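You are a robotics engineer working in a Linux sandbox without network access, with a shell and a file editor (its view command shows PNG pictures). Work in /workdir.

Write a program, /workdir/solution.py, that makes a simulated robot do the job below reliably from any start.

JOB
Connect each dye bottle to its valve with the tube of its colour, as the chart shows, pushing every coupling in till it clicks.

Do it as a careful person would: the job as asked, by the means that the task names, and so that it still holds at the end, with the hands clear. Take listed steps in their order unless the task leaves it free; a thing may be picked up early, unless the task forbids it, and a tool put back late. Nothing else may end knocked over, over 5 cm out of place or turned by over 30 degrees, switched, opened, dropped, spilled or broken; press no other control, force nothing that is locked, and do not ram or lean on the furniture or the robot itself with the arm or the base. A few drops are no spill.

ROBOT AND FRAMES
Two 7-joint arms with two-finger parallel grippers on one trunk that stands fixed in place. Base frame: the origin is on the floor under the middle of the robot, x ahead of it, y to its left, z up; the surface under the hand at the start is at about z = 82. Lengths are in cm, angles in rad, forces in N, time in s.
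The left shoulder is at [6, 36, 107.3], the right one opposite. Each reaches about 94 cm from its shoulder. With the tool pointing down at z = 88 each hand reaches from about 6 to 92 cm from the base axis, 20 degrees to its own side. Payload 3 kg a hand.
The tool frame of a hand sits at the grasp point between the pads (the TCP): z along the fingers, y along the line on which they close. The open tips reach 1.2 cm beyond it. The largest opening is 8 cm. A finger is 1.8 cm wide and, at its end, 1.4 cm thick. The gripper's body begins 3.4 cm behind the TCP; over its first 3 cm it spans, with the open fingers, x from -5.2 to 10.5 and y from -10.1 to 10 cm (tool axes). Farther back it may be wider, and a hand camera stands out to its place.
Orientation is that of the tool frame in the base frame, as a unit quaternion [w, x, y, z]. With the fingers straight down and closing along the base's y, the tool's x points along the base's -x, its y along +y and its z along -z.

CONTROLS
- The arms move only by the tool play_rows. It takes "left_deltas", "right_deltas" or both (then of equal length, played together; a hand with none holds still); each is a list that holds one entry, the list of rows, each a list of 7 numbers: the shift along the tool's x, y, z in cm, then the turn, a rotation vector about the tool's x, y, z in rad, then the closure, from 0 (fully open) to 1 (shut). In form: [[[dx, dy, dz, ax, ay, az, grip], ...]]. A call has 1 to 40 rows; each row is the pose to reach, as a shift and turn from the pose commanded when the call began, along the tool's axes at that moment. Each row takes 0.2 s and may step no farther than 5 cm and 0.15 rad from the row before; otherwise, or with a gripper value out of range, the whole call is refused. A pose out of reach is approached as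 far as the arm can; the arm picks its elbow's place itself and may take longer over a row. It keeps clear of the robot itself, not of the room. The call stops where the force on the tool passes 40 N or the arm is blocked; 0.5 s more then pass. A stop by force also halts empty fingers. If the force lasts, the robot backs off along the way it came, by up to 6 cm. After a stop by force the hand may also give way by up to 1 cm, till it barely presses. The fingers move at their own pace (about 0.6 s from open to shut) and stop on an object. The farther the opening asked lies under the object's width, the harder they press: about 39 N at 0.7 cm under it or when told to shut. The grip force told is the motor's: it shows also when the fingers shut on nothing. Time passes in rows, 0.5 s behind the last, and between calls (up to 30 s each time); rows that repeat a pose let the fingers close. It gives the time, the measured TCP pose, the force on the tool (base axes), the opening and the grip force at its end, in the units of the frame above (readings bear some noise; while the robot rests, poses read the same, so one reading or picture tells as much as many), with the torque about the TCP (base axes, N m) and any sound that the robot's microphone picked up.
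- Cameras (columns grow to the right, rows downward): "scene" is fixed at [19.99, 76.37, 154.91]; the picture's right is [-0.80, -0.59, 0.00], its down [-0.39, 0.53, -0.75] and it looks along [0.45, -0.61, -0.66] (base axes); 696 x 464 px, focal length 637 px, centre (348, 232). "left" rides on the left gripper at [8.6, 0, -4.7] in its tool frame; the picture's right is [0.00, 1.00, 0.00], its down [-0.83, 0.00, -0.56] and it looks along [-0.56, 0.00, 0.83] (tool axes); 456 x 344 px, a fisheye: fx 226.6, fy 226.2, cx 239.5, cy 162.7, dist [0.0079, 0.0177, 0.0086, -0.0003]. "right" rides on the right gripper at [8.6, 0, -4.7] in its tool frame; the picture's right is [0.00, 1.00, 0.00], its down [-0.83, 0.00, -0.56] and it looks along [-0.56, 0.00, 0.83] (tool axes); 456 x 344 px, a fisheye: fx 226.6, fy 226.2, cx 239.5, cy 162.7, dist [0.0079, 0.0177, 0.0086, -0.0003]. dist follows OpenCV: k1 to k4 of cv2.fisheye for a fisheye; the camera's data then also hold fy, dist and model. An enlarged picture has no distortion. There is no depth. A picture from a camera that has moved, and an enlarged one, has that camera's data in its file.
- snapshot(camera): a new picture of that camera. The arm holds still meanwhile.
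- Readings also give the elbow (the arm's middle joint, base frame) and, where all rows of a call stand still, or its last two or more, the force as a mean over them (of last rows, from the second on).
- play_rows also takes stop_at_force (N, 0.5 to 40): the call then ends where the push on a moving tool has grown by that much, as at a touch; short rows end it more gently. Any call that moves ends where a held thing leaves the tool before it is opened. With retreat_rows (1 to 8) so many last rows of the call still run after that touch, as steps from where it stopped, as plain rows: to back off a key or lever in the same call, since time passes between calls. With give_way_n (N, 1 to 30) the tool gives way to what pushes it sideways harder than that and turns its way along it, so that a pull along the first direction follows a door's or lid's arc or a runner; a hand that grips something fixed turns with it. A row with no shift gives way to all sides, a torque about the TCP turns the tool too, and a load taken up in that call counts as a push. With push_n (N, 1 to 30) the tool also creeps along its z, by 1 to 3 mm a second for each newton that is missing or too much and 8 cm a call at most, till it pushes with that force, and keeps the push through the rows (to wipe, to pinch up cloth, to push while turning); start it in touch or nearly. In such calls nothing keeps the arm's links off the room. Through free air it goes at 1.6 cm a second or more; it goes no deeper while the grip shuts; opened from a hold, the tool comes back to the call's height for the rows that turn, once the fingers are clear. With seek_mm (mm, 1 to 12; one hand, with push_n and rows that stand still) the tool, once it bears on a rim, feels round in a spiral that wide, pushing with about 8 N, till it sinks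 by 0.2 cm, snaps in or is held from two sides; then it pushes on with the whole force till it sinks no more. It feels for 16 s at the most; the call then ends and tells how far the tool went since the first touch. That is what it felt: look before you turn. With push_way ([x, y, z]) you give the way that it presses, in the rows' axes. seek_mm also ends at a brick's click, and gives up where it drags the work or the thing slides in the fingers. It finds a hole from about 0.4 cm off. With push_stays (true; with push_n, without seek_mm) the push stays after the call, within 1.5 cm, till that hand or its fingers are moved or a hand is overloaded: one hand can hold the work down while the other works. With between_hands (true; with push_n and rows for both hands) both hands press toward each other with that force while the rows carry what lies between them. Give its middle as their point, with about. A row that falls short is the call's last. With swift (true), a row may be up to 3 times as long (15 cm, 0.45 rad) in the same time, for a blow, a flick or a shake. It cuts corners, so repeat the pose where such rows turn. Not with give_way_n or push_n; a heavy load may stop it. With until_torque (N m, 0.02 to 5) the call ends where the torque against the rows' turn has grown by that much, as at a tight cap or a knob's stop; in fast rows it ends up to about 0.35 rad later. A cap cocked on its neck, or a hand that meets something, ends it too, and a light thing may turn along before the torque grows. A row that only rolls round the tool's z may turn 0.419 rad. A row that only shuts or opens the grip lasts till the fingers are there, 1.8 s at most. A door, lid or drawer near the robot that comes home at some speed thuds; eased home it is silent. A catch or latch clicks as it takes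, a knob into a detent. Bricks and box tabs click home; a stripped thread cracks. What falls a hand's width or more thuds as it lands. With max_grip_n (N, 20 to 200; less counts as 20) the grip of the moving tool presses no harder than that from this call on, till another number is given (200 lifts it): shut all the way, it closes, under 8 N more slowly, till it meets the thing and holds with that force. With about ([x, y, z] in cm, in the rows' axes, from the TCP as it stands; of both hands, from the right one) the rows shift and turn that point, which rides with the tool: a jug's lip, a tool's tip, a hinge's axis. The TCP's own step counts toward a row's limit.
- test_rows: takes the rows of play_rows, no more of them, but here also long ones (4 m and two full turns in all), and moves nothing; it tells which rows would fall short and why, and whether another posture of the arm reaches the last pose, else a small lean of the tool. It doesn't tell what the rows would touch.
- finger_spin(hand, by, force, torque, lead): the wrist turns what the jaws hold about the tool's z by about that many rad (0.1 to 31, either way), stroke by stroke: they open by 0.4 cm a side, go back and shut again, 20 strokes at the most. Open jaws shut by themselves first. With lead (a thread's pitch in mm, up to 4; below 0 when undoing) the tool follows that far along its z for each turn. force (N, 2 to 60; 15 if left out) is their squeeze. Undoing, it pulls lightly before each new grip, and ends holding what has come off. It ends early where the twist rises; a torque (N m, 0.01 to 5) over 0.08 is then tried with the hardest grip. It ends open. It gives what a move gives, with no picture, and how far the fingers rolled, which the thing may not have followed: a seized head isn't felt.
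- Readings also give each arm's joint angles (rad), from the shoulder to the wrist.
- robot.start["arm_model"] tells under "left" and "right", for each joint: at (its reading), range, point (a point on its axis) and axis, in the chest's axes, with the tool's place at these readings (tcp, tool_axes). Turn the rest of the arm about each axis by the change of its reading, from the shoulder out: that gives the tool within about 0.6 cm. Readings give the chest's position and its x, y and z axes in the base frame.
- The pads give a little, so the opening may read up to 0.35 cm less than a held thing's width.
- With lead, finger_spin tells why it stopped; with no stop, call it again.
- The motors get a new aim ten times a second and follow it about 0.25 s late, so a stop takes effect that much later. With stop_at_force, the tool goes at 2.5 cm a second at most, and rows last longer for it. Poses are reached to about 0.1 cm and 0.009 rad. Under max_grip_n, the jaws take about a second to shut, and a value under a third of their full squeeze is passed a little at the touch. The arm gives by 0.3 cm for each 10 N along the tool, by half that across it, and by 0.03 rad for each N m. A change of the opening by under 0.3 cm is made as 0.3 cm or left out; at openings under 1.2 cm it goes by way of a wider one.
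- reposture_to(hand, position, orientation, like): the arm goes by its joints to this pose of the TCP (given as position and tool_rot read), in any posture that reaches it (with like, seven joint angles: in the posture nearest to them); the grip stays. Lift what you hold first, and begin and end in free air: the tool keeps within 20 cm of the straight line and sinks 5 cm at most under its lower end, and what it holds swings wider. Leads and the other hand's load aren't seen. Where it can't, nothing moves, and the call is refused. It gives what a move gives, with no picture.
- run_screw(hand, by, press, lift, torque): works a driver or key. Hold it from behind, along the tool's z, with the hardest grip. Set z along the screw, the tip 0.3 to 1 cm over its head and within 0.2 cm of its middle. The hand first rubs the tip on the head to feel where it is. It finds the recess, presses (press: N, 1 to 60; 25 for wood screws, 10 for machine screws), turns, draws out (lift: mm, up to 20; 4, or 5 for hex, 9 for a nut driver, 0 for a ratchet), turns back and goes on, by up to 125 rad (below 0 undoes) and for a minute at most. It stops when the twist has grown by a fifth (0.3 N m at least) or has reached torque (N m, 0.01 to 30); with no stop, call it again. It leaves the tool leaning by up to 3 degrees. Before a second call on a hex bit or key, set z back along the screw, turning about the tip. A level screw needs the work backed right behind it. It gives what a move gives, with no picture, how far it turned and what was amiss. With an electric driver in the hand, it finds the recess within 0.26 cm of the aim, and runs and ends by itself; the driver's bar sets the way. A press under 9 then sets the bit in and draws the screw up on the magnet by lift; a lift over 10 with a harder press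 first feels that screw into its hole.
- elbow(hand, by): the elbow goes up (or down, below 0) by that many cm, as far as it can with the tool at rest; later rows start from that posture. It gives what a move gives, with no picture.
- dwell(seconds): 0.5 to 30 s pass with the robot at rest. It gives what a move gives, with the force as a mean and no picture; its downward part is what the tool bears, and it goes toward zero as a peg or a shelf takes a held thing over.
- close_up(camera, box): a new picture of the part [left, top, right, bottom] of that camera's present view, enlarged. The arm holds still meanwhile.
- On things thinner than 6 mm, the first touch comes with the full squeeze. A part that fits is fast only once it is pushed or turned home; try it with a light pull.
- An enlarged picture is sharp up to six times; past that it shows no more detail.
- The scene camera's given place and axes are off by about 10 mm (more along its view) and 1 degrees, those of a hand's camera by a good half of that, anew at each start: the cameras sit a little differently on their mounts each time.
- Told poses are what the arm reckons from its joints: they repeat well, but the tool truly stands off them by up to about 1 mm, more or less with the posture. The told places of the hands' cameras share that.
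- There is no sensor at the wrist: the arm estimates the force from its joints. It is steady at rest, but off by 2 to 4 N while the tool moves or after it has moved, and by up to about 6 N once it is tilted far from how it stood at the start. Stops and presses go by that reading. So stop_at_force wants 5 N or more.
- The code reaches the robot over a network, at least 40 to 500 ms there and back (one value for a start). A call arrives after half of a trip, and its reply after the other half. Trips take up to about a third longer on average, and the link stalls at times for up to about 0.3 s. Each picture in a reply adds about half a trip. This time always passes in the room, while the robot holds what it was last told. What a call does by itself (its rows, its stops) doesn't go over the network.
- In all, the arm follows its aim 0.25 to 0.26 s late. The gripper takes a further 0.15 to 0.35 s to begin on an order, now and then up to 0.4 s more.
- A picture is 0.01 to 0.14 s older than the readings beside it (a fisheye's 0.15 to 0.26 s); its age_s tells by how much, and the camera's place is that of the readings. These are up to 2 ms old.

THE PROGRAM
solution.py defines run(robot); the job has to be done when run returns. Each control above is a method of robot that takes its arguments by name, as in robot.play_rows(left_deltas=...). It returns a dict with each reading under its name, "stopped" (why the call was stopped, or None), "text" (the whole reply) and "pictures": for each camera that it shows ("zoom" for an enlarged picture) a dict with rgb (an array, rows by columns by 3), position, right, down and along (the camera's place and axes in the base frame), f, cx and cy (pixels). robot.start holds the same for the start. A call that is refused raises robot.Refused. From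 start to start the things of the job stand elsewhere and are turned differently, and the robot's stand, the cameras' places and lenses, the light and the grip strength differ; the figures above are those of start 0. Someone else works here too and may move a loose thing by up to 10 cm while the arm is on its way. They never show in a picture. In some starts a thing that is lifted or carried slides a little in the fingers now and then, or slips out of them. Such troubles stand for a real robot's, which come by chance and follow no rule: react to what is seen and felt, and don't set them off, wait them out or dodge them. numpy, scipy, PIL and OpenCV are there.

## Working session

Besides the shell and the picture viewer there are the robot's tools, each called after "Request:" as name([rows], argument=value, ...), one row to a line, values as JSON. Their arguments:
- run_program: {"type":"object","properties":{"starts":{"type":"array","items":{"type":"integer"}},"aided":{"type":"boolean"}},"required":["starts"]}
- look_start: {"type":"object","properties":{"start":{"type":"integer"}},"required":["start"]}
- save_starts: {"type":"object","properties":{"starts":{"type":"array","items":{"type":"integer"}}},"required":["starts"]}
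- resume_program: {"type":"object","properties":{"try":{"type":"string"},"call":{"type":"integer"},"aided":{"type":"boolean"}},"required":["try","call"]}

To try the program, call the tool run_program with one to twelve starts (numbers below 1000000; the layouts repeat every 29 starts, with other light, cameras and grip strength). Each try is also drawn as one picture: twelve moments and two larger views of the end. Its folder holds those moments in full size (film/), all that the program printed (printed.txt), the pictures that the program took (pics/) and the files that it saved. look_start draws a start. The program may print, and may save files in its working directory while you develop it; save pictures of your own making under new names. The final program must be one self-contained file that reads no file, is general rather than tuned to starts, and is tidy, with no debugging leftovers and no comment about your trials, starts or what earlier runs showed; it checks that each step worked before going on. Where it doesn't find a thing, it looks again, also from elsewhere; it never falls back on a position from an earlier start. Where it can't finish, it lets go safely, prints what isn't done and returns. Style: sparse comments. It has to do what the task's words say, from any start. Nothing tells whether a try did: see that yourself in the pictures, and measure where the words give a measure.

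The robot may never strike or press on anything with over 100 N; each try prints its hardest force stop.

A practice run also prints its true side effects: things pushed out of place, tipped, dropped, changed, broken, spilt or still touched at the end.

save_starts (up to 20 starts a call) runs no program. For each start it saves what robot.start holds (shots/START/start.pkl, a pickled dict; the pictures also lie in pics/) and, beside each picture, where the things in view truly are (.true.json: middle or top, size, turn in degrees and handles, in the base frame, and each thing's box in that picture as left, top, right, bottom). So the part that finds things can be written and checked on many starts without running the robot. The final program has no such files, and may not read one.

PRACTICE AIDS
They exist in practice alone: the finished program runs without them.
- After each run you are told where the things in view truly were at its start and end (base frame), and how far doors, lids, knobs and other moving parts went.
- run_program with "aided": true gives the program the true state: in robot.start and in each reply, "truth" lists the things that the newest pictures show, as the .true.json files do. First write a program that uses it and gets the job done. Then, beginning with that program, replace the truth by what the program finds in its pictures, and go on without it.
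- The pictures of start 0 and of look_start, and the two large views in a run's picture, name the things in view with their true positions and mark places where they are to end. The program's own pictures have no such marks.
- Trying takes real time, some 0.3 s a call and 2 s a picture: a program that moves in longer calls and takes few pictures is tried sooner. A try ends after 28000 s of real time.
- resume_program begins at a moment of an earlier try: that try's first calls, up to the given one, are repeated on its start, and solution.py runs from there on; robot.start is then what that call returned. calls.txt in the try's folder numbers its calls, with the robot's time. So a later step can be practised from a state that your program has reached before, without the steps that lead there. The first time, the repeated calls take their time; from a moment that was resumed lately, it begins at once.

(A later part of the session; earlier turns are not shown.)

View /workdir/pics/m.png

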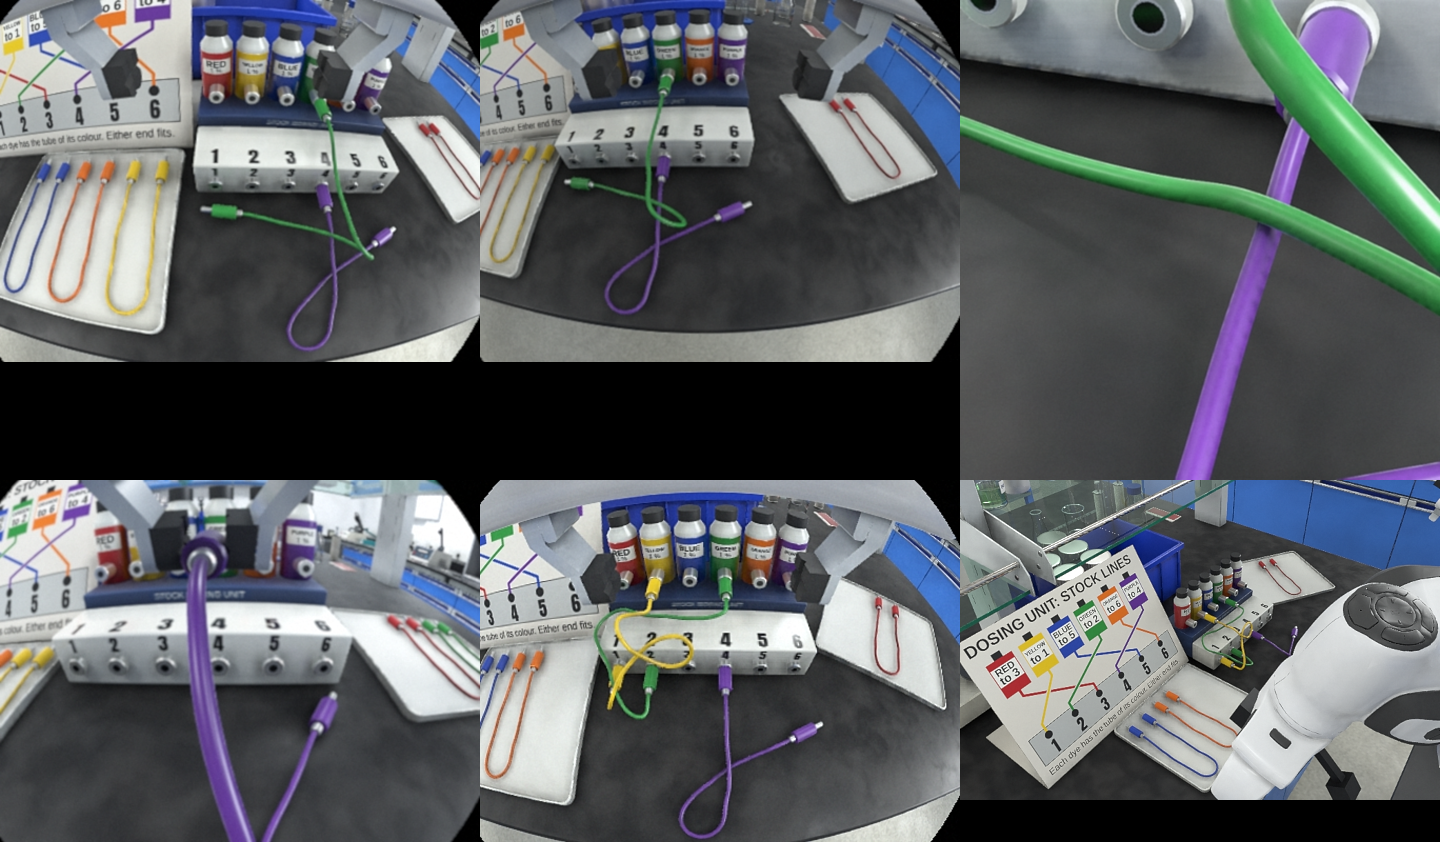

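```bash
cd /workdir && wc -l src/*.py && cat src/a_vision.py
```

```text
  479 src/a_vision.py
  140 src/b_robot.py
  475 src/c_job.py
   48 src/dbg.py
   21 src/x1.py
   20 src/x2.py
    1 src/x3.py
 1184 total
"""Connects the dye bottles of a dosing unit to their valves, as the chart beside it shows.

Lengths are in cm. One hand plugs a coupling in while the other holds the loose unit down.
"""
import collections
import contextlib
import itertools

import cv2
import numpy as np
from scipy.optimize import least_squares, linear_sum_assignment
from scipy.spatial.transform import Rotation

BENCH = 82.0
TRAY_FLOOR = 0.5
PITCH = 4.2
VALVE_HEIGHT = 2.6
BOTTLE_ROW = np.array([8.3, 0.0, 6.2])
RADIUS, HALF_BODY, TO_TIP = 0.71, 1.32, 2.6
TUBE, SEATED = 0.25, 1.28
X, Y, Z = np.eye(3)

# Hue of each dye, and how far below and above it a pixel may lie (degrees).
HUES = {"red": (-2, 22, 12), "orange": (23, 12, 13), "yellow": (49, 12, 22),
        "green": (130, 35, 35), "blue": (228, 22, 20), "purple": (272, 22, 30)}


def normed(v):
    return v / (np.linalg.norm(v, axis=-1, keepdims=True) + 1e-12)


def about_z(angle):
    return Rotation.from_rotvec(angle * Z).as_matrix()


def heading(yaw, pitch=0.0):
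    return np.stack(np.broadcast_arrays(np.cos(yaw) * np.cos(pitch), np.sin(yaw) * np.cos(pitch),
                                        np.sin(pitch)), -1)


def wrapped(angle):
    return (angle + np.pi) % (2 * np.pi) - np.pi


def ramp(value, zero, one):
    return np.clip((value - zero) / (one - zero), 0, 1)


def patch_points(centre, across, down, half_w, half_h, step):
    s = np.arange(-round(half_w / step), round(half_w / step) + 1) * step
    t = np.arange(-round(half_h / step), round(half_h / step) + 1) * step
    return centre + s[None, :, None] * across + t[:, None, None] * down


def white_point(rgb):
    image = rgb.astype(np.float32)
    top, low = image.max(2), image.min(2)
    pale = (top - low < 0.3 * top) & (top < 250)
    if pale.sum() < 200:
        return np.full(3, 220, np.float32)
    white = np.median(image[pale & (top >= np.percentile(top[pale], 85))], axis=0)
    return white * max(1.0, 170 / white.mean())


class View:
    """A picture with its camera; `mount` corrects the told place (turn, shift; camera axes)."""

    def __init__(self, picture, mount=None, white=None):
        self.white = white_point(picture["rgb"]) if white is None else white
        self.image = (picture["rgb"] / self.white).astype(np.float32)
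        u, _, vt = np.linalg.svd(np.array([picture[k] for k in ("right", "down", "along")], float))
        self.told_axes, self.told_place = u @ vt, np.array(picture["position"], float)
        self.f = np.array([picture["f"], picture.get("fy", picture["f"])], float)
        self.c = np.array([picture["cx"], picture["cy"]], float)
        self.k = np.array(picture["dist"], float) if picture.get("model") == "fisheye" else None
        self.set_mount(np.zeros(6) if mount is None else mount)

    def set_mount(self, mount):
        self.axes = Rotation.from_rotvec(mount[:3]).as_matrix() @ self.told_axes
        self.place = self.told_place + mount[3:] @ self.told_axes

    def _stretch(self, t):
        t2, k = t * t, self.k
        return 1 + t2 * (k[0] + t2 * (k[1] + t2 * (k[2] + t2 * k[3])))

    def project(self, points):
        q = (np.asarray(points, float) - self.place) @ self.axes.T
        if self.k is None:
            return q[..., :2] / np.maximum(q[..., 2:], 1e-3) * self.f + self.c
        r = np.hypot(q[..., 0], q[..., 1]) + 1e-9
        t = np.arctan2(r, q[..., 2])
        return q[..., :2] * (t * self._stretch(t) / r)[..., None] * self.f + self.c

    def ray(self, pixels):
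        m = (np.asarray(pixels, float) - self.c) / self.f
        if self.k is None:
            return normed(np.concatenate([m, np.ones_like(m[..., :1])], -1) @ self.axes)
        d = np.linalg.norm(m, axis=-1) + 1e-9
        t = d
        for _ in range(12):
            t = d / self._stretch(t)
        return np.concatenate([m * (np.sin(t) / d)[..., None], np.cos(t)[..., None]], -1) @ self.axes

    def on_level(self, pixels, z):
        r = self.ray(pixels)
        return self.place + r * ((z - self.place[2]) / np.minimum(r[..., 2], -1e-3))[..., None]

    def inside(self, pixels, margin=0):
        h, w = self.image.shape[:2]
        return ((pixels >= margin) & (pixels <= [w - 1 - margin, h - 1 - margin])).all(-1)

    def sample(self, points, image=None, order=cv2.INTER_LINEAR):
        """The picture at an array (rows, columns, 3) of points in the room."""
        return lookup(self.image if image is None else image, self.project(points), order)

    def tint(self, colour, blur=0.7):
        """How strongly each pixel has that colour, from 0 to about 0.8."""
        hue, saturation, value = cv2.split(
            cv2.cvtColor(cv2.GaussianBlur(self.image, (0, 0), blur), cv2.COLOR_RGB2HSV))
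        middle, below, above = HUES[colour]
        off = (hue - middle + 180) % 360 - 180
        share = ramp(off, -below - 3, -below + 3) * ramp(off, above + 3, above - 3)
        return (share * saturation * value * ramp(saturation, 0.12, 0.3)).astype(np.float32)


def lookup(image, pixels, order=cv2.INTER_LINEAR):
    uv = np.clip(pixels, -1e4, 1e4).astype(np.float32)
    return cv2.remap(image, uv[..., 0], uv[..., 1], order)


class Solid:
    """A box from `low` to `high` in a frame of its own."""

    def __init__(self, origin, axes, low, high):
        self.origin, self.axes, self.low, self.high = origin, axes, np.array(low), np.array(high)

    def gap(self, points):
        q = (points - self.origin) @ self.axes
        out = np.maximum(self.low - q, q - self.high)
        return np.linalg.norm(np.maximum(out, 0), axis=-1) + np.minimum(out.max(-1), 0)

    def hides(self, eye, points, margin=0.25):
        start, way = (eye - self.origin) @ self.axes, (points - eye) @ self.axes + 1e-9
        a, b = (self.low - margin - start) / way, (self.high + margin - start) / way
        enter, leave = np.minimum(a, b).max(-1), np.maximum(a, b).min(-1)
        return (enter < leave) & (enter < 1) & (leave > 0)


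class Unit:
    """The dosing unit. Its x goes into the sockets, its y to the left; origin amid the valve faces.

    Sockets 0 to 5 are the valves and 6 to 11 the bottles, each from left to right.
    """

    def __init__(self, origin, yaw):
        self.origin, self.yaw, self.axes = np.array(origin, float), float(yaw), about_z(yaw)
        row = np.outer((2.5 - np.arange(6)) * PITCH, Y)
        self.places = np.vstack([row, row + BOTTLE_ROW])
        self.sockets = self.world(self.places)
        self.bench = self.origin[2] - VALVE_HEIGHT
        self.dyes = self.world([[[10.6, y + dy, z] for dy in (-1.2, -0.9, 0.9, 1.2) for z in (6.6, 7.2, 7.8)]
                                for y in row[:, 1]])

    def world(self, local):
        return self.origin + np.asarray(local, float) @ self.axes.T

    def local(self, point):
        return (np.asarray(point, float) - self.origin) @ self.axes

    def solids(self, plugged):
        boxes = [((0.6, -13, -2.6), (8, 13, 2.8)), ((0, -11.4, -0.9), (0.6, 11.4, 0.9)),
                 ((8, -13, -2.6), (17.5, 13, 4.2)), ((8.3, -11.4, 4.2), (10.3, 11.4, 7.1)),
                 ((10.3, -12.5, 4.2), (14.3, 12.5, 11.5)), ((10.8, -12, 11.5), (13.8, 12, 13.8))]
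        boxes += [(self.places[s] - [3.5, 0.7, 0.7], self.places[s] + [0, 0.7, 0.7]) for s in plugged]
        return [Solid(self.origin, self.axes, *box) for box in boxes]


def rough_unit(view):
    """Where the white block with its row of coloured bottles stands, and how well that fits."""
    image = cv2.GaussianBlur(view.image, (0, 0), 1.0)
    top, low = image.max(2), image.min(2)
    white, dark = ramp(low, 0.4, 0.65), ramp(top, 0.55, 0.4)
    vivid = ramp((top - low) / (top + 0.1), 0.3, 0.5)
    gaps, centres = np.arange(-2, 3) * PITCH, (np.arange(6) - 2.5) * PITCH
    marks = [(white, [(x, y, 2.45) for x in (3.8, 6.3) for y in np.linspace(-12, 12, 9)]),
             (white, [(0.6, y, z) for y in (-12.2, *gaps, 12.2) for z in (-1.5, 1.0)]),
             (dark, [(-1.5, y, -2.35) for y in np.linspace(-12, 12, 9)]),
             (dark, [(8.3, y, 4.05) for y in gaps]),
             (1 - white, [(x, y, 2.45) for x in (3.8, 6.3) for y in (-14, 14)]),
             (vivid, [(11.0, y + d, 6.8) for y in centres for d in (-1.3, 1.3)]),
             (white, [(10.4, y, 11.2) for y in centres]),
             (dark, [(12.3, y, 13.8) for y in centres])]
    step = 0.5
    floor = patch_points(np.array([65.0, 0, BENCH + VALVE_HEIGHT]), Y, X, 60, 45, step)
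    levels = {(n, z): view.sample(floor + z * Z, cue)
              for n, (cue, points) in enumerate(marks) for z in {p[2] for p in points}}
    best = (None, 0.0)
    for yaw in np.radians(np.arange(-30, 31, 3)):
        score = np.zeros(floor.shape[:2], np.float32)
        for n, (_, points) in enumerate(marks):
            for point in points:
                shift = np.round(about_z(yaw)[:2] @ point / step).astype(int)
                score += np.roll(levels[n, point[2]], -shift, (0, 1)) / (len(points) * len(marks))
        i, j = np.unravel_index(score.argmax(), score.shape)
        if score[i, j] > best[1]:
            best = (Unit(floor[i, j], yaw), float(score[i, j]))
    return best


def find_bore(view, centre, axes, search):
    """The pixel of the dark bore of a socket near `centre`, or None."""
    step, radius = 0.05, 0.6
    if not view.inside(view.project(centre), 6):
        return None
    points = patch_points(centre, axes[:, 1], axes[:, 2], search + radius, search + radius, step)
    grey = view.sample(points, order=cv2.INTER_CUBIC).mean(2)
    n = round(radius / step)
    r = np.hypot(*np.mgrid[-n:n + 1, -n:n + 1]) * step
    score = cv2.matchTemplate(grey, ramp(r, 0.25, 0.45).astype(np.float32), cv2.TM_CCOEFF_NORMED,
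                              mask=(r <= radius).astype(np.float32))
    score = np.nan_to_num(score, nan=0, posinf=0, neginf=0)
    i, j = np.unravel_index(score.argmax(), score.shape)
    if score[i, j] < 0.75 or not (0 < i < score.shape[0] - 1 and 0 < j < score.shape[1] - 1):
        return None
    window = grey[i:i + 2 * n + 1, j:j + 2 * n + 1]
    if window[(r > 0.45) & (r < radius)].mean() - window[r < 0.2].mean() < 0.07:
        return None

    def peak(a, b, c):
        return 0.5 * (a - c) / min(a - 2 * b + c, -1e-9)

    shift = peak(*score[i, j - 1:j + 2]) * axes[:, 1] + peak(*score[i - 1:i + 2, j]) * axes[:, 2]
    return view.project(points[i + n, j + n] + shift * step)


def fit_unit(views, unit, sockets, searches, mount=None):
    """Fits the unit to the bores of `sockets`; without a `mount`, its height and the mount as well.

    Gives the unit, the mount and the sockets seen where the fit puts them, once for each view.
    """
    free = 10 if mount is None else 3
    start = np.array([*unit.origin[:2], unit.yaw, unit.origin[2], *(np.zeros(6) if mount is None else mount)])
    spread = np.array([1.0, 1.0, 0.06, 0.5, 0.01, 0.01, 0.01, 0.5, 0.5, 0.7])[:free]

    def build(values):
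        values = np.concatenate([values, start[free:]])
        for view in views:
            view.set_mount(values[4:])
        return Unit(values[[0, 1, 3]], values[2]), values[4:]

    def misses(values):
        placed = build(values)[0].sockets
        return np.concatenate([view.project(placed[list(bores)]) - np.array(list(bores.values()))
                               for view, bores in zip(views, found) if bores])

    values = start[:free]
    for search in searches:
        unit = build(values)[0]
        found = [{s: bore for s in sockets
                  if (bore := find_bore(view, unit.sockets[s], unit.axes, search)) is not None}
                 for view in views]
        if not any(found):
            return unit, start[4:], []
        values = least_squares(lambda v: np.append(misses(v) / 0.4, (v - start[:free]) / spread),
                               values, loss="soft_l1").x
    close = np.linalg.norm(misses(values), axis=1) < 1.2
    return *build(values), [s for s, good in zip(itertools.chain(*found), close) if good]


def outlines(view, centres, axes):
    """Pixels round the outlines of coupling bodies at these poses, and their outward normals."""
    to_eye = view.place - centres
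    along = (to_eye * axes).sum(-1, keepdims=True)
    aside = to_eye - along * axes
    near, across = normed(aside)[:, None], np.cross(axes, normed(aside))[:, None]
    edge = np.arccos(np.minimum(RADIUS / (np.linalg.norm(aside, axis=-1, keepdims=True) + 1e-9), 0.999))
    share = np.linspace(0, 1, 16)
    turns = {end: edge + share * (np.where(end * along > HALF_BODY, 2 * np.pi, 0) - 2 * edge) for end in (-1, 1)}
    rear, front = (view.project((centres + end * HALF_BODY * axes)[:, None] + RADIUS * (
        np.cos(turn)[..., None] * near + np.sin(turn)[..., None] * across)) for end, turn in turns.items())
    front = front[:, ::-1]
    between = np.linspace(0, 1, 12)[1:-1, None]
    corners = np.concatenate([rear, rear[:, -1:] + between * (front[:, :1] - rear[:, -1:]),
                              front, front[:, -1:] + between * (rear[:, :1] - front[:, -1:])], 1)
    sides = np.roll(corners, -1, 1) - corners
    points = corners + sides / 2
    normals = sides[..., ::-1] * [1, -1]
    outward = np.sign((normals * (points - points.mean(1, keepdims=True))).sum((1, 2), keepdims=True))
    behind_ferrule = np.abs((turns[-1][:, 1:] + turns[-1][:, :-1]) / 2 - np.pi) < 0.6
    normals[:, :len(share) - 1][behind_ferrule] = 0
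    return points, normals * outward


def fit_coupling(views, colour, frame, centre, spread, full=1.0):
    """Fits a coupling's body to the edges of its colour; it is thought to lie along the x of `frame`.

    `spread` is the doubt about its shift along the frame's axes, its yaw and its pitch. Tints
    over `full` count alike. Gives the body's middle, its axis and the share of its outline shown.
    """
    tints = [full * np.tanh(view.tint(colour) / full) for view in views]
    scales = [view.f[0] / np.linalg.norm(view.place - centre) for view in views]
    random = np.random.default_rng(0)

    def poses(values):
        return centre + values[:, :3] @ frame.T, heading(values[:, 3], values[:, 4]) @ frame.T

    def steps(values, images, reach):
        for view, image, scale in zip(views, images, scales):
            points, normals = outlines(view, *poses(values))
            offset = normed(normals) * max(1.2, reach * scale)
            inner, outer = lookup(image, points - offset), lookup(image, points + offset)
            lengths = np.linalg.norm(normals, axis=-1)
            yield (inner - outer) / (np.maximum(inner, outer) + 0.1), lengths / lengths.sum(1, keepdims=True)

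    mean, covariance = np.zeros(5), np.diag(np.square(spread))
    for reach in (0.25, 0.12, 0.06, 0.025):
        images = [cv2.GaussianBlur(t, (0, 0), max(0.3, 0.5 * reach * s)) for t, s in zip(tints, scales)]
        covariance += np.diag(np.square(0.4 * reach * np.array(spread)))
        for _ in range(7):
            values = random.multivariate_normal(mean, covariance, 300)
            score = sum((step * weight).sum(1) for step, weight in steps(values, images, reach))
            best = values[np.argsort(0.004 * np.square(values / spread).sum(1) - score)[:30]]
            covariance = (best - mean).T @ (best - mean) / len(best)
            mean = best.mean(0)
    shown = min(((step > 0.2) * weight).sum() for step, weight in steps(mean[None], tints, 0.07))
    middle, axis = poses(mean[None])
    return middle[0], axis[0], float(shown)


def tinted(view, spots, colours):
    """Whether each set of spots shows its colour."""
    return np.array([np.median(view.sample(row[None], view.tint(colour))) > 0.07
                     for row, colour in zip(spots, colours)])


def sorted_colours(views, spots, percentile):
    """Gives each of six sets of spots a colour of its own, or None."""
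    table = np.mean([[np.percentile(view.sample(spots, view.tint(colour)), percentile, axis=-1)
                      for colour in HUES] for view in views], axis=0).T
    chosen = linear_sum_assignment(-table)[1]
    if (chosen == table.argmax(1)).all() and table.max(1).min() > 0.06:
        return [list(HUES)[n] for n in chosen]
    return None


def read_chart(view, bench):
    """The colour of the line that ends at each of the chart's six valve dots, and the chart's board."""
    pitch, height, lean = 6.35, 7.6, 0.55
    grey = view.image.max(2)
    match = np.zeros_like(grey)
    for radius in (2.5, 3.5, 4.5, 6):
        n = int(np.ceil(1.7 * radius))
        dot = ramp(np.hypot(*np.mgrid[-n:n + 1, -n:n + 1]), radius - 1, radius + 1).astype(np.float32)
        padded = cv2.copyMakeBorder(grey, n, n, n, n, cv2.BORDER_REPLICATE)
        match = np.maximum(match, cv2.matchTemplate(padded, dot, cv2.TM_CCOEFF_NORMED))
    peaks = np.argwhere((match == cv2.dilate(match, np.ones((7, 7)))) & (match > 0.75) & (grey < 0.5))
    dots = view.on_level(peaks[np.argsort(-match[tuple(peaks.T)])[:40], ::-1], bench + height)
    for first, last in itertools.permutations(dots, 2):
        span = first - last
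        if abs(np.linalg.norm(span) / (5 * pitch) - 1) > 0.12 or span[1] < abs(span[0]):
            continue
        off = np.linalg.norm(np.linspace(first, last, 6)[:, None] - dots, axis=-1)
        if off.min(1).max() > 0.9:
            continue
        row, left = dots[off.argmin(1)], normed(span)
        up = np.cos(lean) * Z + np.sin(lean) * np.cross(left, Z)
        stub = patch_points(1.4 * up, left, up, 0.4, 0.3, 0.1).reshape(-1, 3)
        colours = sorted_colours([view], row[:, None] + stub, 75)
        if colours:
            axes = np.column_stack([np.cross(left, up), left, up])
            return colours, Solid(row.mean(0), axes, (0, -21, -9), (8, 21, 22))
    return None, None


class Ground:
    """The bench seen from above in one picture, less what the solids hide."""

    STEP = 0.15

    def __init__(self, view, unit, solids, edge):
        self.view = view
        centre = np.array([unit.origin[0] + 2, view.place[1], unit.bench + RADIUS + TRAY_FLOOR / 2])
        self.points = patch_points(centre, Y, X, 36, 28, self.STEP)
        self.pixels = view.project(self.points)
        coarse = self.points[::2, ::2]
        hidden = np.any([solid.hides(view.place, coarse) for solid in solids], axis=0)
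        hidden = hidden.repeat(2, 0).repeat(2, 1)[:self.points.shape[0], :self.points.shape[1]]
        self.seen = view.inside(self.pixels) & ~hidden & (self.points[..., 0] > edge)
        self.tints = {colour: lookup(view.tint(colour), self.pixels) * self.seen for colour in HUES}
        self.rim = self._rims()

    def _rims(self):
        """The trays' rims: long straight edges between pale and dark, carried on under what lies across."""
        grey = np.log(lookup(self.view.image.max(2), self.pixels) + 0.1)
        plain = cv2.erode((self.seen & (sum(self.tints.values()) < 0.12) & (grey > -2.1)).astype(np.uint8), disc(1))
        smooth = cv2.medianBlur(grey, 5)
        darkest = cv2.erode(np.where(plain, smooth, 9).astype(np.float32), disc(4))
        edge = (plain * (smooth - darkest > 0.45)).astype(np.uint8)
        lines = cv2.HoughLinesP(edge, 1, np.pi / 360, 45, minLineLength=50, maxLineGap=35)
        rim = np.zeros_like(edge)
        for line in [] if lines is None else lines.reshape(-1, 2, 2).tolist():
            cv2.line(rim, *map(tuple, line), 1, 2)
        return rim | edge

    def clutter(self, colour, middle=None, axis=None):
        """How much lies in the fingers' way, less that colour: all of it, or the stretch at `middle`."""
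        taken = 2.0 * self.rim
        for name, tint in self.tints.items():
            there = tint > 0.07
            if name == colour and middle is None:
                continue
            if name == colour:
                offset, way = (self.points - middle)[..., :2], normed(axis[:2])
                there &= np.linalg.norm(offset - np.clip(offset @ way, -3, 1)[..., None] * way, axis=-1) > 1.25
            taken = np.maximum(taken, there)
        return taken.astype(np.float32)

    def at(self, image, points):
        cells = (np.asarray(points)[..., 1::-1] - self.points[0, 0, 1::-1]) / self.STEP
        flat = lookup(image.astype(np.float32), cells.reshape(-1, cells.shape[-2], 2))
        return flat.reshape(cells.shape[:-1])

    def couplings(self, colour):
        """The couplings of that colour that lie about, as (middle, axis towards the stem, doubt)."""
        tint = self.tints[colour]
        thick = cv2.morphologyEx(tint, cv2.MORPH_OPEN, disc(3))
        thick = cv2.GaussianBlur(thick * (cv2.morphologyEx(tint, cv2.MORPH_OPEN, disc(13)) < 0.08), (0, 0), 3)
        peaks = np.argwhere((thick == cv2.dilate(thick, disc(4))) & (thick > 0.06))
        found = []
        for i, j in sorted(peaks, key=lambda p: -thick[tuple(p)])[:8]:
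            if any(np.linalg.norm((self.points[i, j] - middle)[:2]) < 1.2 for middle, *_ in found):
                continue
            strength = np.minimum(tint / thick[i, j], 1)
            centre, yaw = self._likeliest(strength, self.points[i, j])
            middle, axis, shown = fit_coupling([self.view], colour, about_z(yaw), centre,
                                               [0.4, 0.3, 0.15, 0.2, 0.05])
            behind, before = (self._tube_behind(strength, middle, way) for way in (axis, -axis))
            if shown > 0.55 and behind > 0.12:
                found.append((middle, axis, 6 * max(0, 0.9 - shown) + 1.5 * (before > 0.5 * behind)))
        return found

    def stretches(self, colour):
        """Points along the tube of that colour, as (point, direction up to its sign)."""
        tint, found = cv2.GaussianBlur(self.tints[colour], (0, 0), 1.5), []
        yaws = np.radians(np.arange(0, 180, 10))
        along = np.linspace(-1.2, 1.2, 9)[:, None] * heading(yaws)[:, None]
        ridge = (tint > 0.06) & (tint > 2 * cv2.morphologyEx(tint, cv2.MORPH_OPEN, disc(4)))
        while ridge.any():
            cell = np.unravel_index((tint * ridge).argmax(), tint.shape)
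            point = self.points[cell]
            ridge &= np.linalg.norm(self.points - point, axis=-1) > 1.5
            line = self.at(tint, point + along).min(1)
            if line.max() > 0.5 * tint[cell]:
                low = self.view.on_level(self.view.project(point), point[2] - RADIUS + TUBE)
                found.append((low, heading(yaws[line.argmax()])))
        return found

    def _likeliest(self, strength, near):
        yaws = np.radians(np.arange(0, 180, 10))
        axes, sides = heading(yaws)[:, None], heading(yaws + np.pi / 2)[:, None]

        def mean(centre, across):
            a, b = (m.reshape(-1, 1) for m in np.meshgrid(np.linspace(-1.15, 1.15, 7), across))
            return self.at(strength, centre + a * axes + b * sides).mean(1)

        centres = [near + [*shift, 0] for shift in itertools.product(np.linspace(-0.6, 0.6, 5), repeat=2)]
        score = np.array([mean(c, (-0.45, 0, 0.45)) - 0.7 * mean(c, (-1.15, 1.15)) for c in centres])
        i, j = np.unravel_index(score.argmax(), score.shape)
        ways = (yaws[j], yaws[j] + np.pi)
        return centres[i], max(ways, key=lambda yaw: self._tube_behind(strength, centres[i], heading(yaw)))

    def _tube_behind(self, strength, middle, axis):
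        back, swing = np.meshgrid(np.linspace(2.6, 4.1, 6), np.linspace(-0.3, 0.3, 13), indexing="ij")
        points = middle - back[..., None] * heading(np.arctan2(axis[1], axis[0]) + swing)
        return self.at(strength, points).max(1).mean()


def disc(radius):
    return cv2.getStructuringElement(cv2.MORPH_ELLIPSE, (2 * radius + 1, 2 * radius + 1))
```

```bash
cd /workdir && cat src/b_robot.py src/dbg.py src/x3.py mk.sh
```

```text
DOWN = np.diag([-1.0, 1.0, -1.0])
LEAN = 0.35


class Trouble(Exception):
    """A step went wrong in a way that looking again may mend."""


def attitude(angles):
    """The tool's axes for (yaw, lean, roll): it faces along the yaw, its fingers forward by the lean."""
    yaw, lean, roll = angles
    return Rotation.from_euler("ZXY", [yaw, roll, -lean]).as_matrix() @ DOWN


def angles_of(axes, near_yaw):
    yaw, roll, lean = Rotation.from_matrix(axes @ DOWN).as_euler("ZXY") * [1, 1, -1]
    return np.array([near_yaw + wrapped(yaw - near_yaw), lean, roll])


def hand_points(opening):
    """Points on the gripper that could meet something first, in the tool's frame."""
    body = itertools.product((-2.2, 0, 2.2), np.linspace(-10.2, 10.2, 15), (-3.4, -7, -10.3))
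    block = itertools.product((-5.3,), (-2.5, 0, 2.5), (-4.5, -8.3))
    camera = itertools.product((7.4, 11.1), (-2.1, 0, 2.1), (-5.0, -8.5))
    fingers = [(x, side * (opening / 2 + thick), z) for x in (-0.9, 0.9) for side in (-1, 1)
               for thick, z in ((0, 1.2), (1.4, 1.2), (1.5, -0.8), (2.4, -2.4))]
    return np.array([*body, *block, *camera, *fingers])


def tip_depth(lean):
    """How far the fingers' lowest corner lies under the TCP."""
    return 1.2 * np.cos(lean) + 0.9 * abs(np.sin(lean))


class Link:
    """The robot, its latest readings and the sounds heard so far."""

    def __init__(self, robot):
        self.robot, self.readings, self.sounds = robot, dict(robot.start), []

    def call(self, control, **arguments):
        try:
            reply = getattr(self.robot, control)(**arguments)
        except self.robot.Refused as refusal:
            raise Trouble(f"{control} was refused: {refusal}")
        self.readings.update(reply)
        if reply.get("heard"):
            self.sounds.append(str(reply["heard"]))
        return reply


class Hand:
    def __init__(self, link, name):
        self.link, self.name, self.side = link, name, 1 if name == "left" else -1
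        self.closure, self.yaw, self.taken_at = 0.0, 0.0, None
        self.mount, self.white, self.bench = np.zeros(6), None, BENCH
        self.shoulder = np.array([6, 36 * self.side, 107.3])
        self.first = View(link.readings["pictures"][name]), self.position, self.axes

    @property
    def position(self):
        return np.array(self.link.readings[self.name + "_position"], float)

    @property
    def axes(self):
        w, x, y, z = self.link.readings[self.name + "_tool_rot"]
        return Rotation.from_quat([x, y, z, w]).as_matrix()

    @property
    def angles(self):
        return angles_of(self.axes, self.yaw)

    @property
    def opening(self):
        return float(self.link.readings[self.name + "_gripper_width"])

    def reaches(self, position, angles):
        """Whether arm and wrist have room to spare at that pose."""
        along = attitude(angles)[:, 2]
        wrist = position - 20.7 * along - self.shoulder
        stretch = np.hypot(wrist @ along, np.linalg.norm(np.cross(wrist, along)) - 8.8)
        twist = self.side * (angles[0] - np.arctan2(wrist[1], wrist[0]))
        return 20 < stretch < 70.5 and -3.3 < twist < 1.75

    def play(self, rows, **options):
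        rows = [[*map(float, row), self.closure] for row in rows]
        return self.link.call("play_rows", **{self.name + "_deltas": [rows]}, **options)["stopped"]

    def move(self, position, angles=None, step=4.0, settle=0, opening=None, **options):
        """Goes straight towards a pose; gives the reason if that was stopped."""
        angles = self.angles if angles is None else np.array(angles, float)
        if opening is not None:
            self.closure = float(np.clip(1 - opening / 8, 0, 1))
        for _ in range(5):
            start, start_angles, axes = self.position, self.angles, self.axes
            count = int(max(np.linalg.norm(position - start) / step, np.abs(angles - start_angles).sum() / 0.14)) + 1
            shares = np.arange(1, min(count, 40 - settle) + 1) / count
            shares = shares[shares * np.abs(angles - start_angles).sum() < 2.6]
            rows = [[*(share * (position - start) @ axes), *Rotation.from_matrix(
                axes.T @ attitude(start_angles + share * (angles - start_angles))).as_rotvec()] for share in shares]
            stopped = self.play(rows + rows[-1:] * settle, **options)
            self.yaw = start_angles[0] + shares[-1] * (angles[0] - start_angles[0])
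            if stopped or len(shares) == count:
                return stopped
        return "too far"

    def go(self, position, angles=None, within=0.6, **options):
        """As move, for free air: not getting there is trouble."""
        for _ in range(2):
            stopped = self.move(position, angles, **options)
            if stopped:
                raise Trouble(f"the {self.name} hand was stopped: {stopped}")
            if np.linalg.norm(self.position - position) < within:
                return
        raise Trouble(f"the {self.name} hand can't reach {np.round(position, 1)}")

    def grip(self, opening, lift=0.0):
        self.closure = float(np.clip(1 - opening / 8, 0, 1))
        self.play([[*(lift * Z @ self.axes), 0, 0, 0]] * 4)

    def press(self, way, force, rows, **options):
        return self.play([[0] * 6] * rows, push_n=force, push_way=[*map(float, way @ self.axes)], **options)

    def look(self):
        picture = self.link.call("snapshot", camera=self.name)["pictures"][self.name]
        return View(picture, self.mount, self.white)

    def look_at(self, point, half_width):
        """An enlarged picture that shows that many cm to each side of a point."""
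        view, position, axes = self.first
        view.set_mount(self.mount)
        as_at_first = position + axes @ ((point - self.position) @ self.axes)
        half = np.clip(half_width * view.f[0] / np.linalg.norm(as_at_first - view.place), 40, 150)
        size = np.array(view.image.shape[1::-1])
        middle = np.clip(view.project(as_at_first), half, size - half)
        box = [int(round(edge)) for edge in (*(middle - half), *(middle + half))]
        return View(self.link.call("close_up", camera=self.name, box=box)["pictures"]["zoom"],
                    self.mount, self.white)


import pickle
np.set_printoptions(suppress=True, precision=2, linewidth=200)
LOG = open("log.txt", "w", buffering=1)
LINK = []
def note(tag, *things):
    out = [np.round(t, 2).tolist() if isinstance(t, (np.ndarray, float, np.floating)) else t for t in things]
    link = LINK[0]
    colours = [t for t in things if isinstance(t, str) and t in HUES]
    points = [t for t in things if isinstance(t, np.ndarray) and t.shape == (3,) and t[2] > 70]
    truth = [t for t in link.readings.get("truth", []) if colours and t["name"] == colours[0] + " coupling"]
    if truth and points:
        truth = [min(truth, key=lambda t: np.linalg.norm(t["centre"] - points[0]))]
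    extra = [(t["centre"], t.get("yaw", -90) + 90, 90 - t.get("tilt", 90)) for t in truth]
    print(f"#{link.count} p{link.pics} t{link.readings['time']:.0f} {tag}", *out, *(["TRUE", *extra] if extra else []), file=LOG)
_call = Link.call
Link.count = Link.pics = 0
def call(self, control, **arguments):
    LINK[:] = [self]
    reply = _call(self, control, **arguments)
    self.count += 1
    if reply.get("pictures"):
        self.pics += 1
        pickle.dump({**self.readings}, open(f"p{self.pics:03d}.pkl", "wb"))
    extra = [l for l in reply["text"].split("\n") if l and not l.startswith(("left", "right", "chest", "time", "truth", "taken", "stops so far"))]
    extra = [e.split("; the commanded")[0] for e in extra if "changed by as much as was asked" not in e]
    if control == "play_rows" and extra:
        note("   reply", [k for k in arguments if k.endswith("deltas")][0][0], *extra)
    return reply
Link.call = call
def ends(job):
    out = []
    for t in job.link.readings.get("truth", []):
        if t["name"].endswith("coupling") and job.unit is not None:
            p = job.unit.local(t["centre"])
            if min(np.linalg.norm(job.unit.places - [0.9, 0, 0] - p, axis=1)) > 0.6:
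                out.append(f"{t['name'][:3]}({p[0]:.0f},{p[1]:.0f},{p[2] + 2.6:.1f},{(t.get('yaw', -90) + 180) % 180 - 90:.0f})")
    return " ".join(sorted(out))
LIMIT, MAXT = 9, 99
_note = note
TROUBLES = []
def note(tag, *things):
    _note(tag, *things)
    if tag == "TROUBLE":
        TROUBLES.append(things)
        if len(TROUBLES) > MAXT:
            raise RuntimeError("too many troubles")
LIMIT, MAXT = 3, 5
#!/bin/sh
cd /workdir; cat src/a_vision.py src/b_robot.py src/c_job.py src/dbg.py $1 > solution.py; python -m py_compile solution.py; rm -rf __pycache__; date
```

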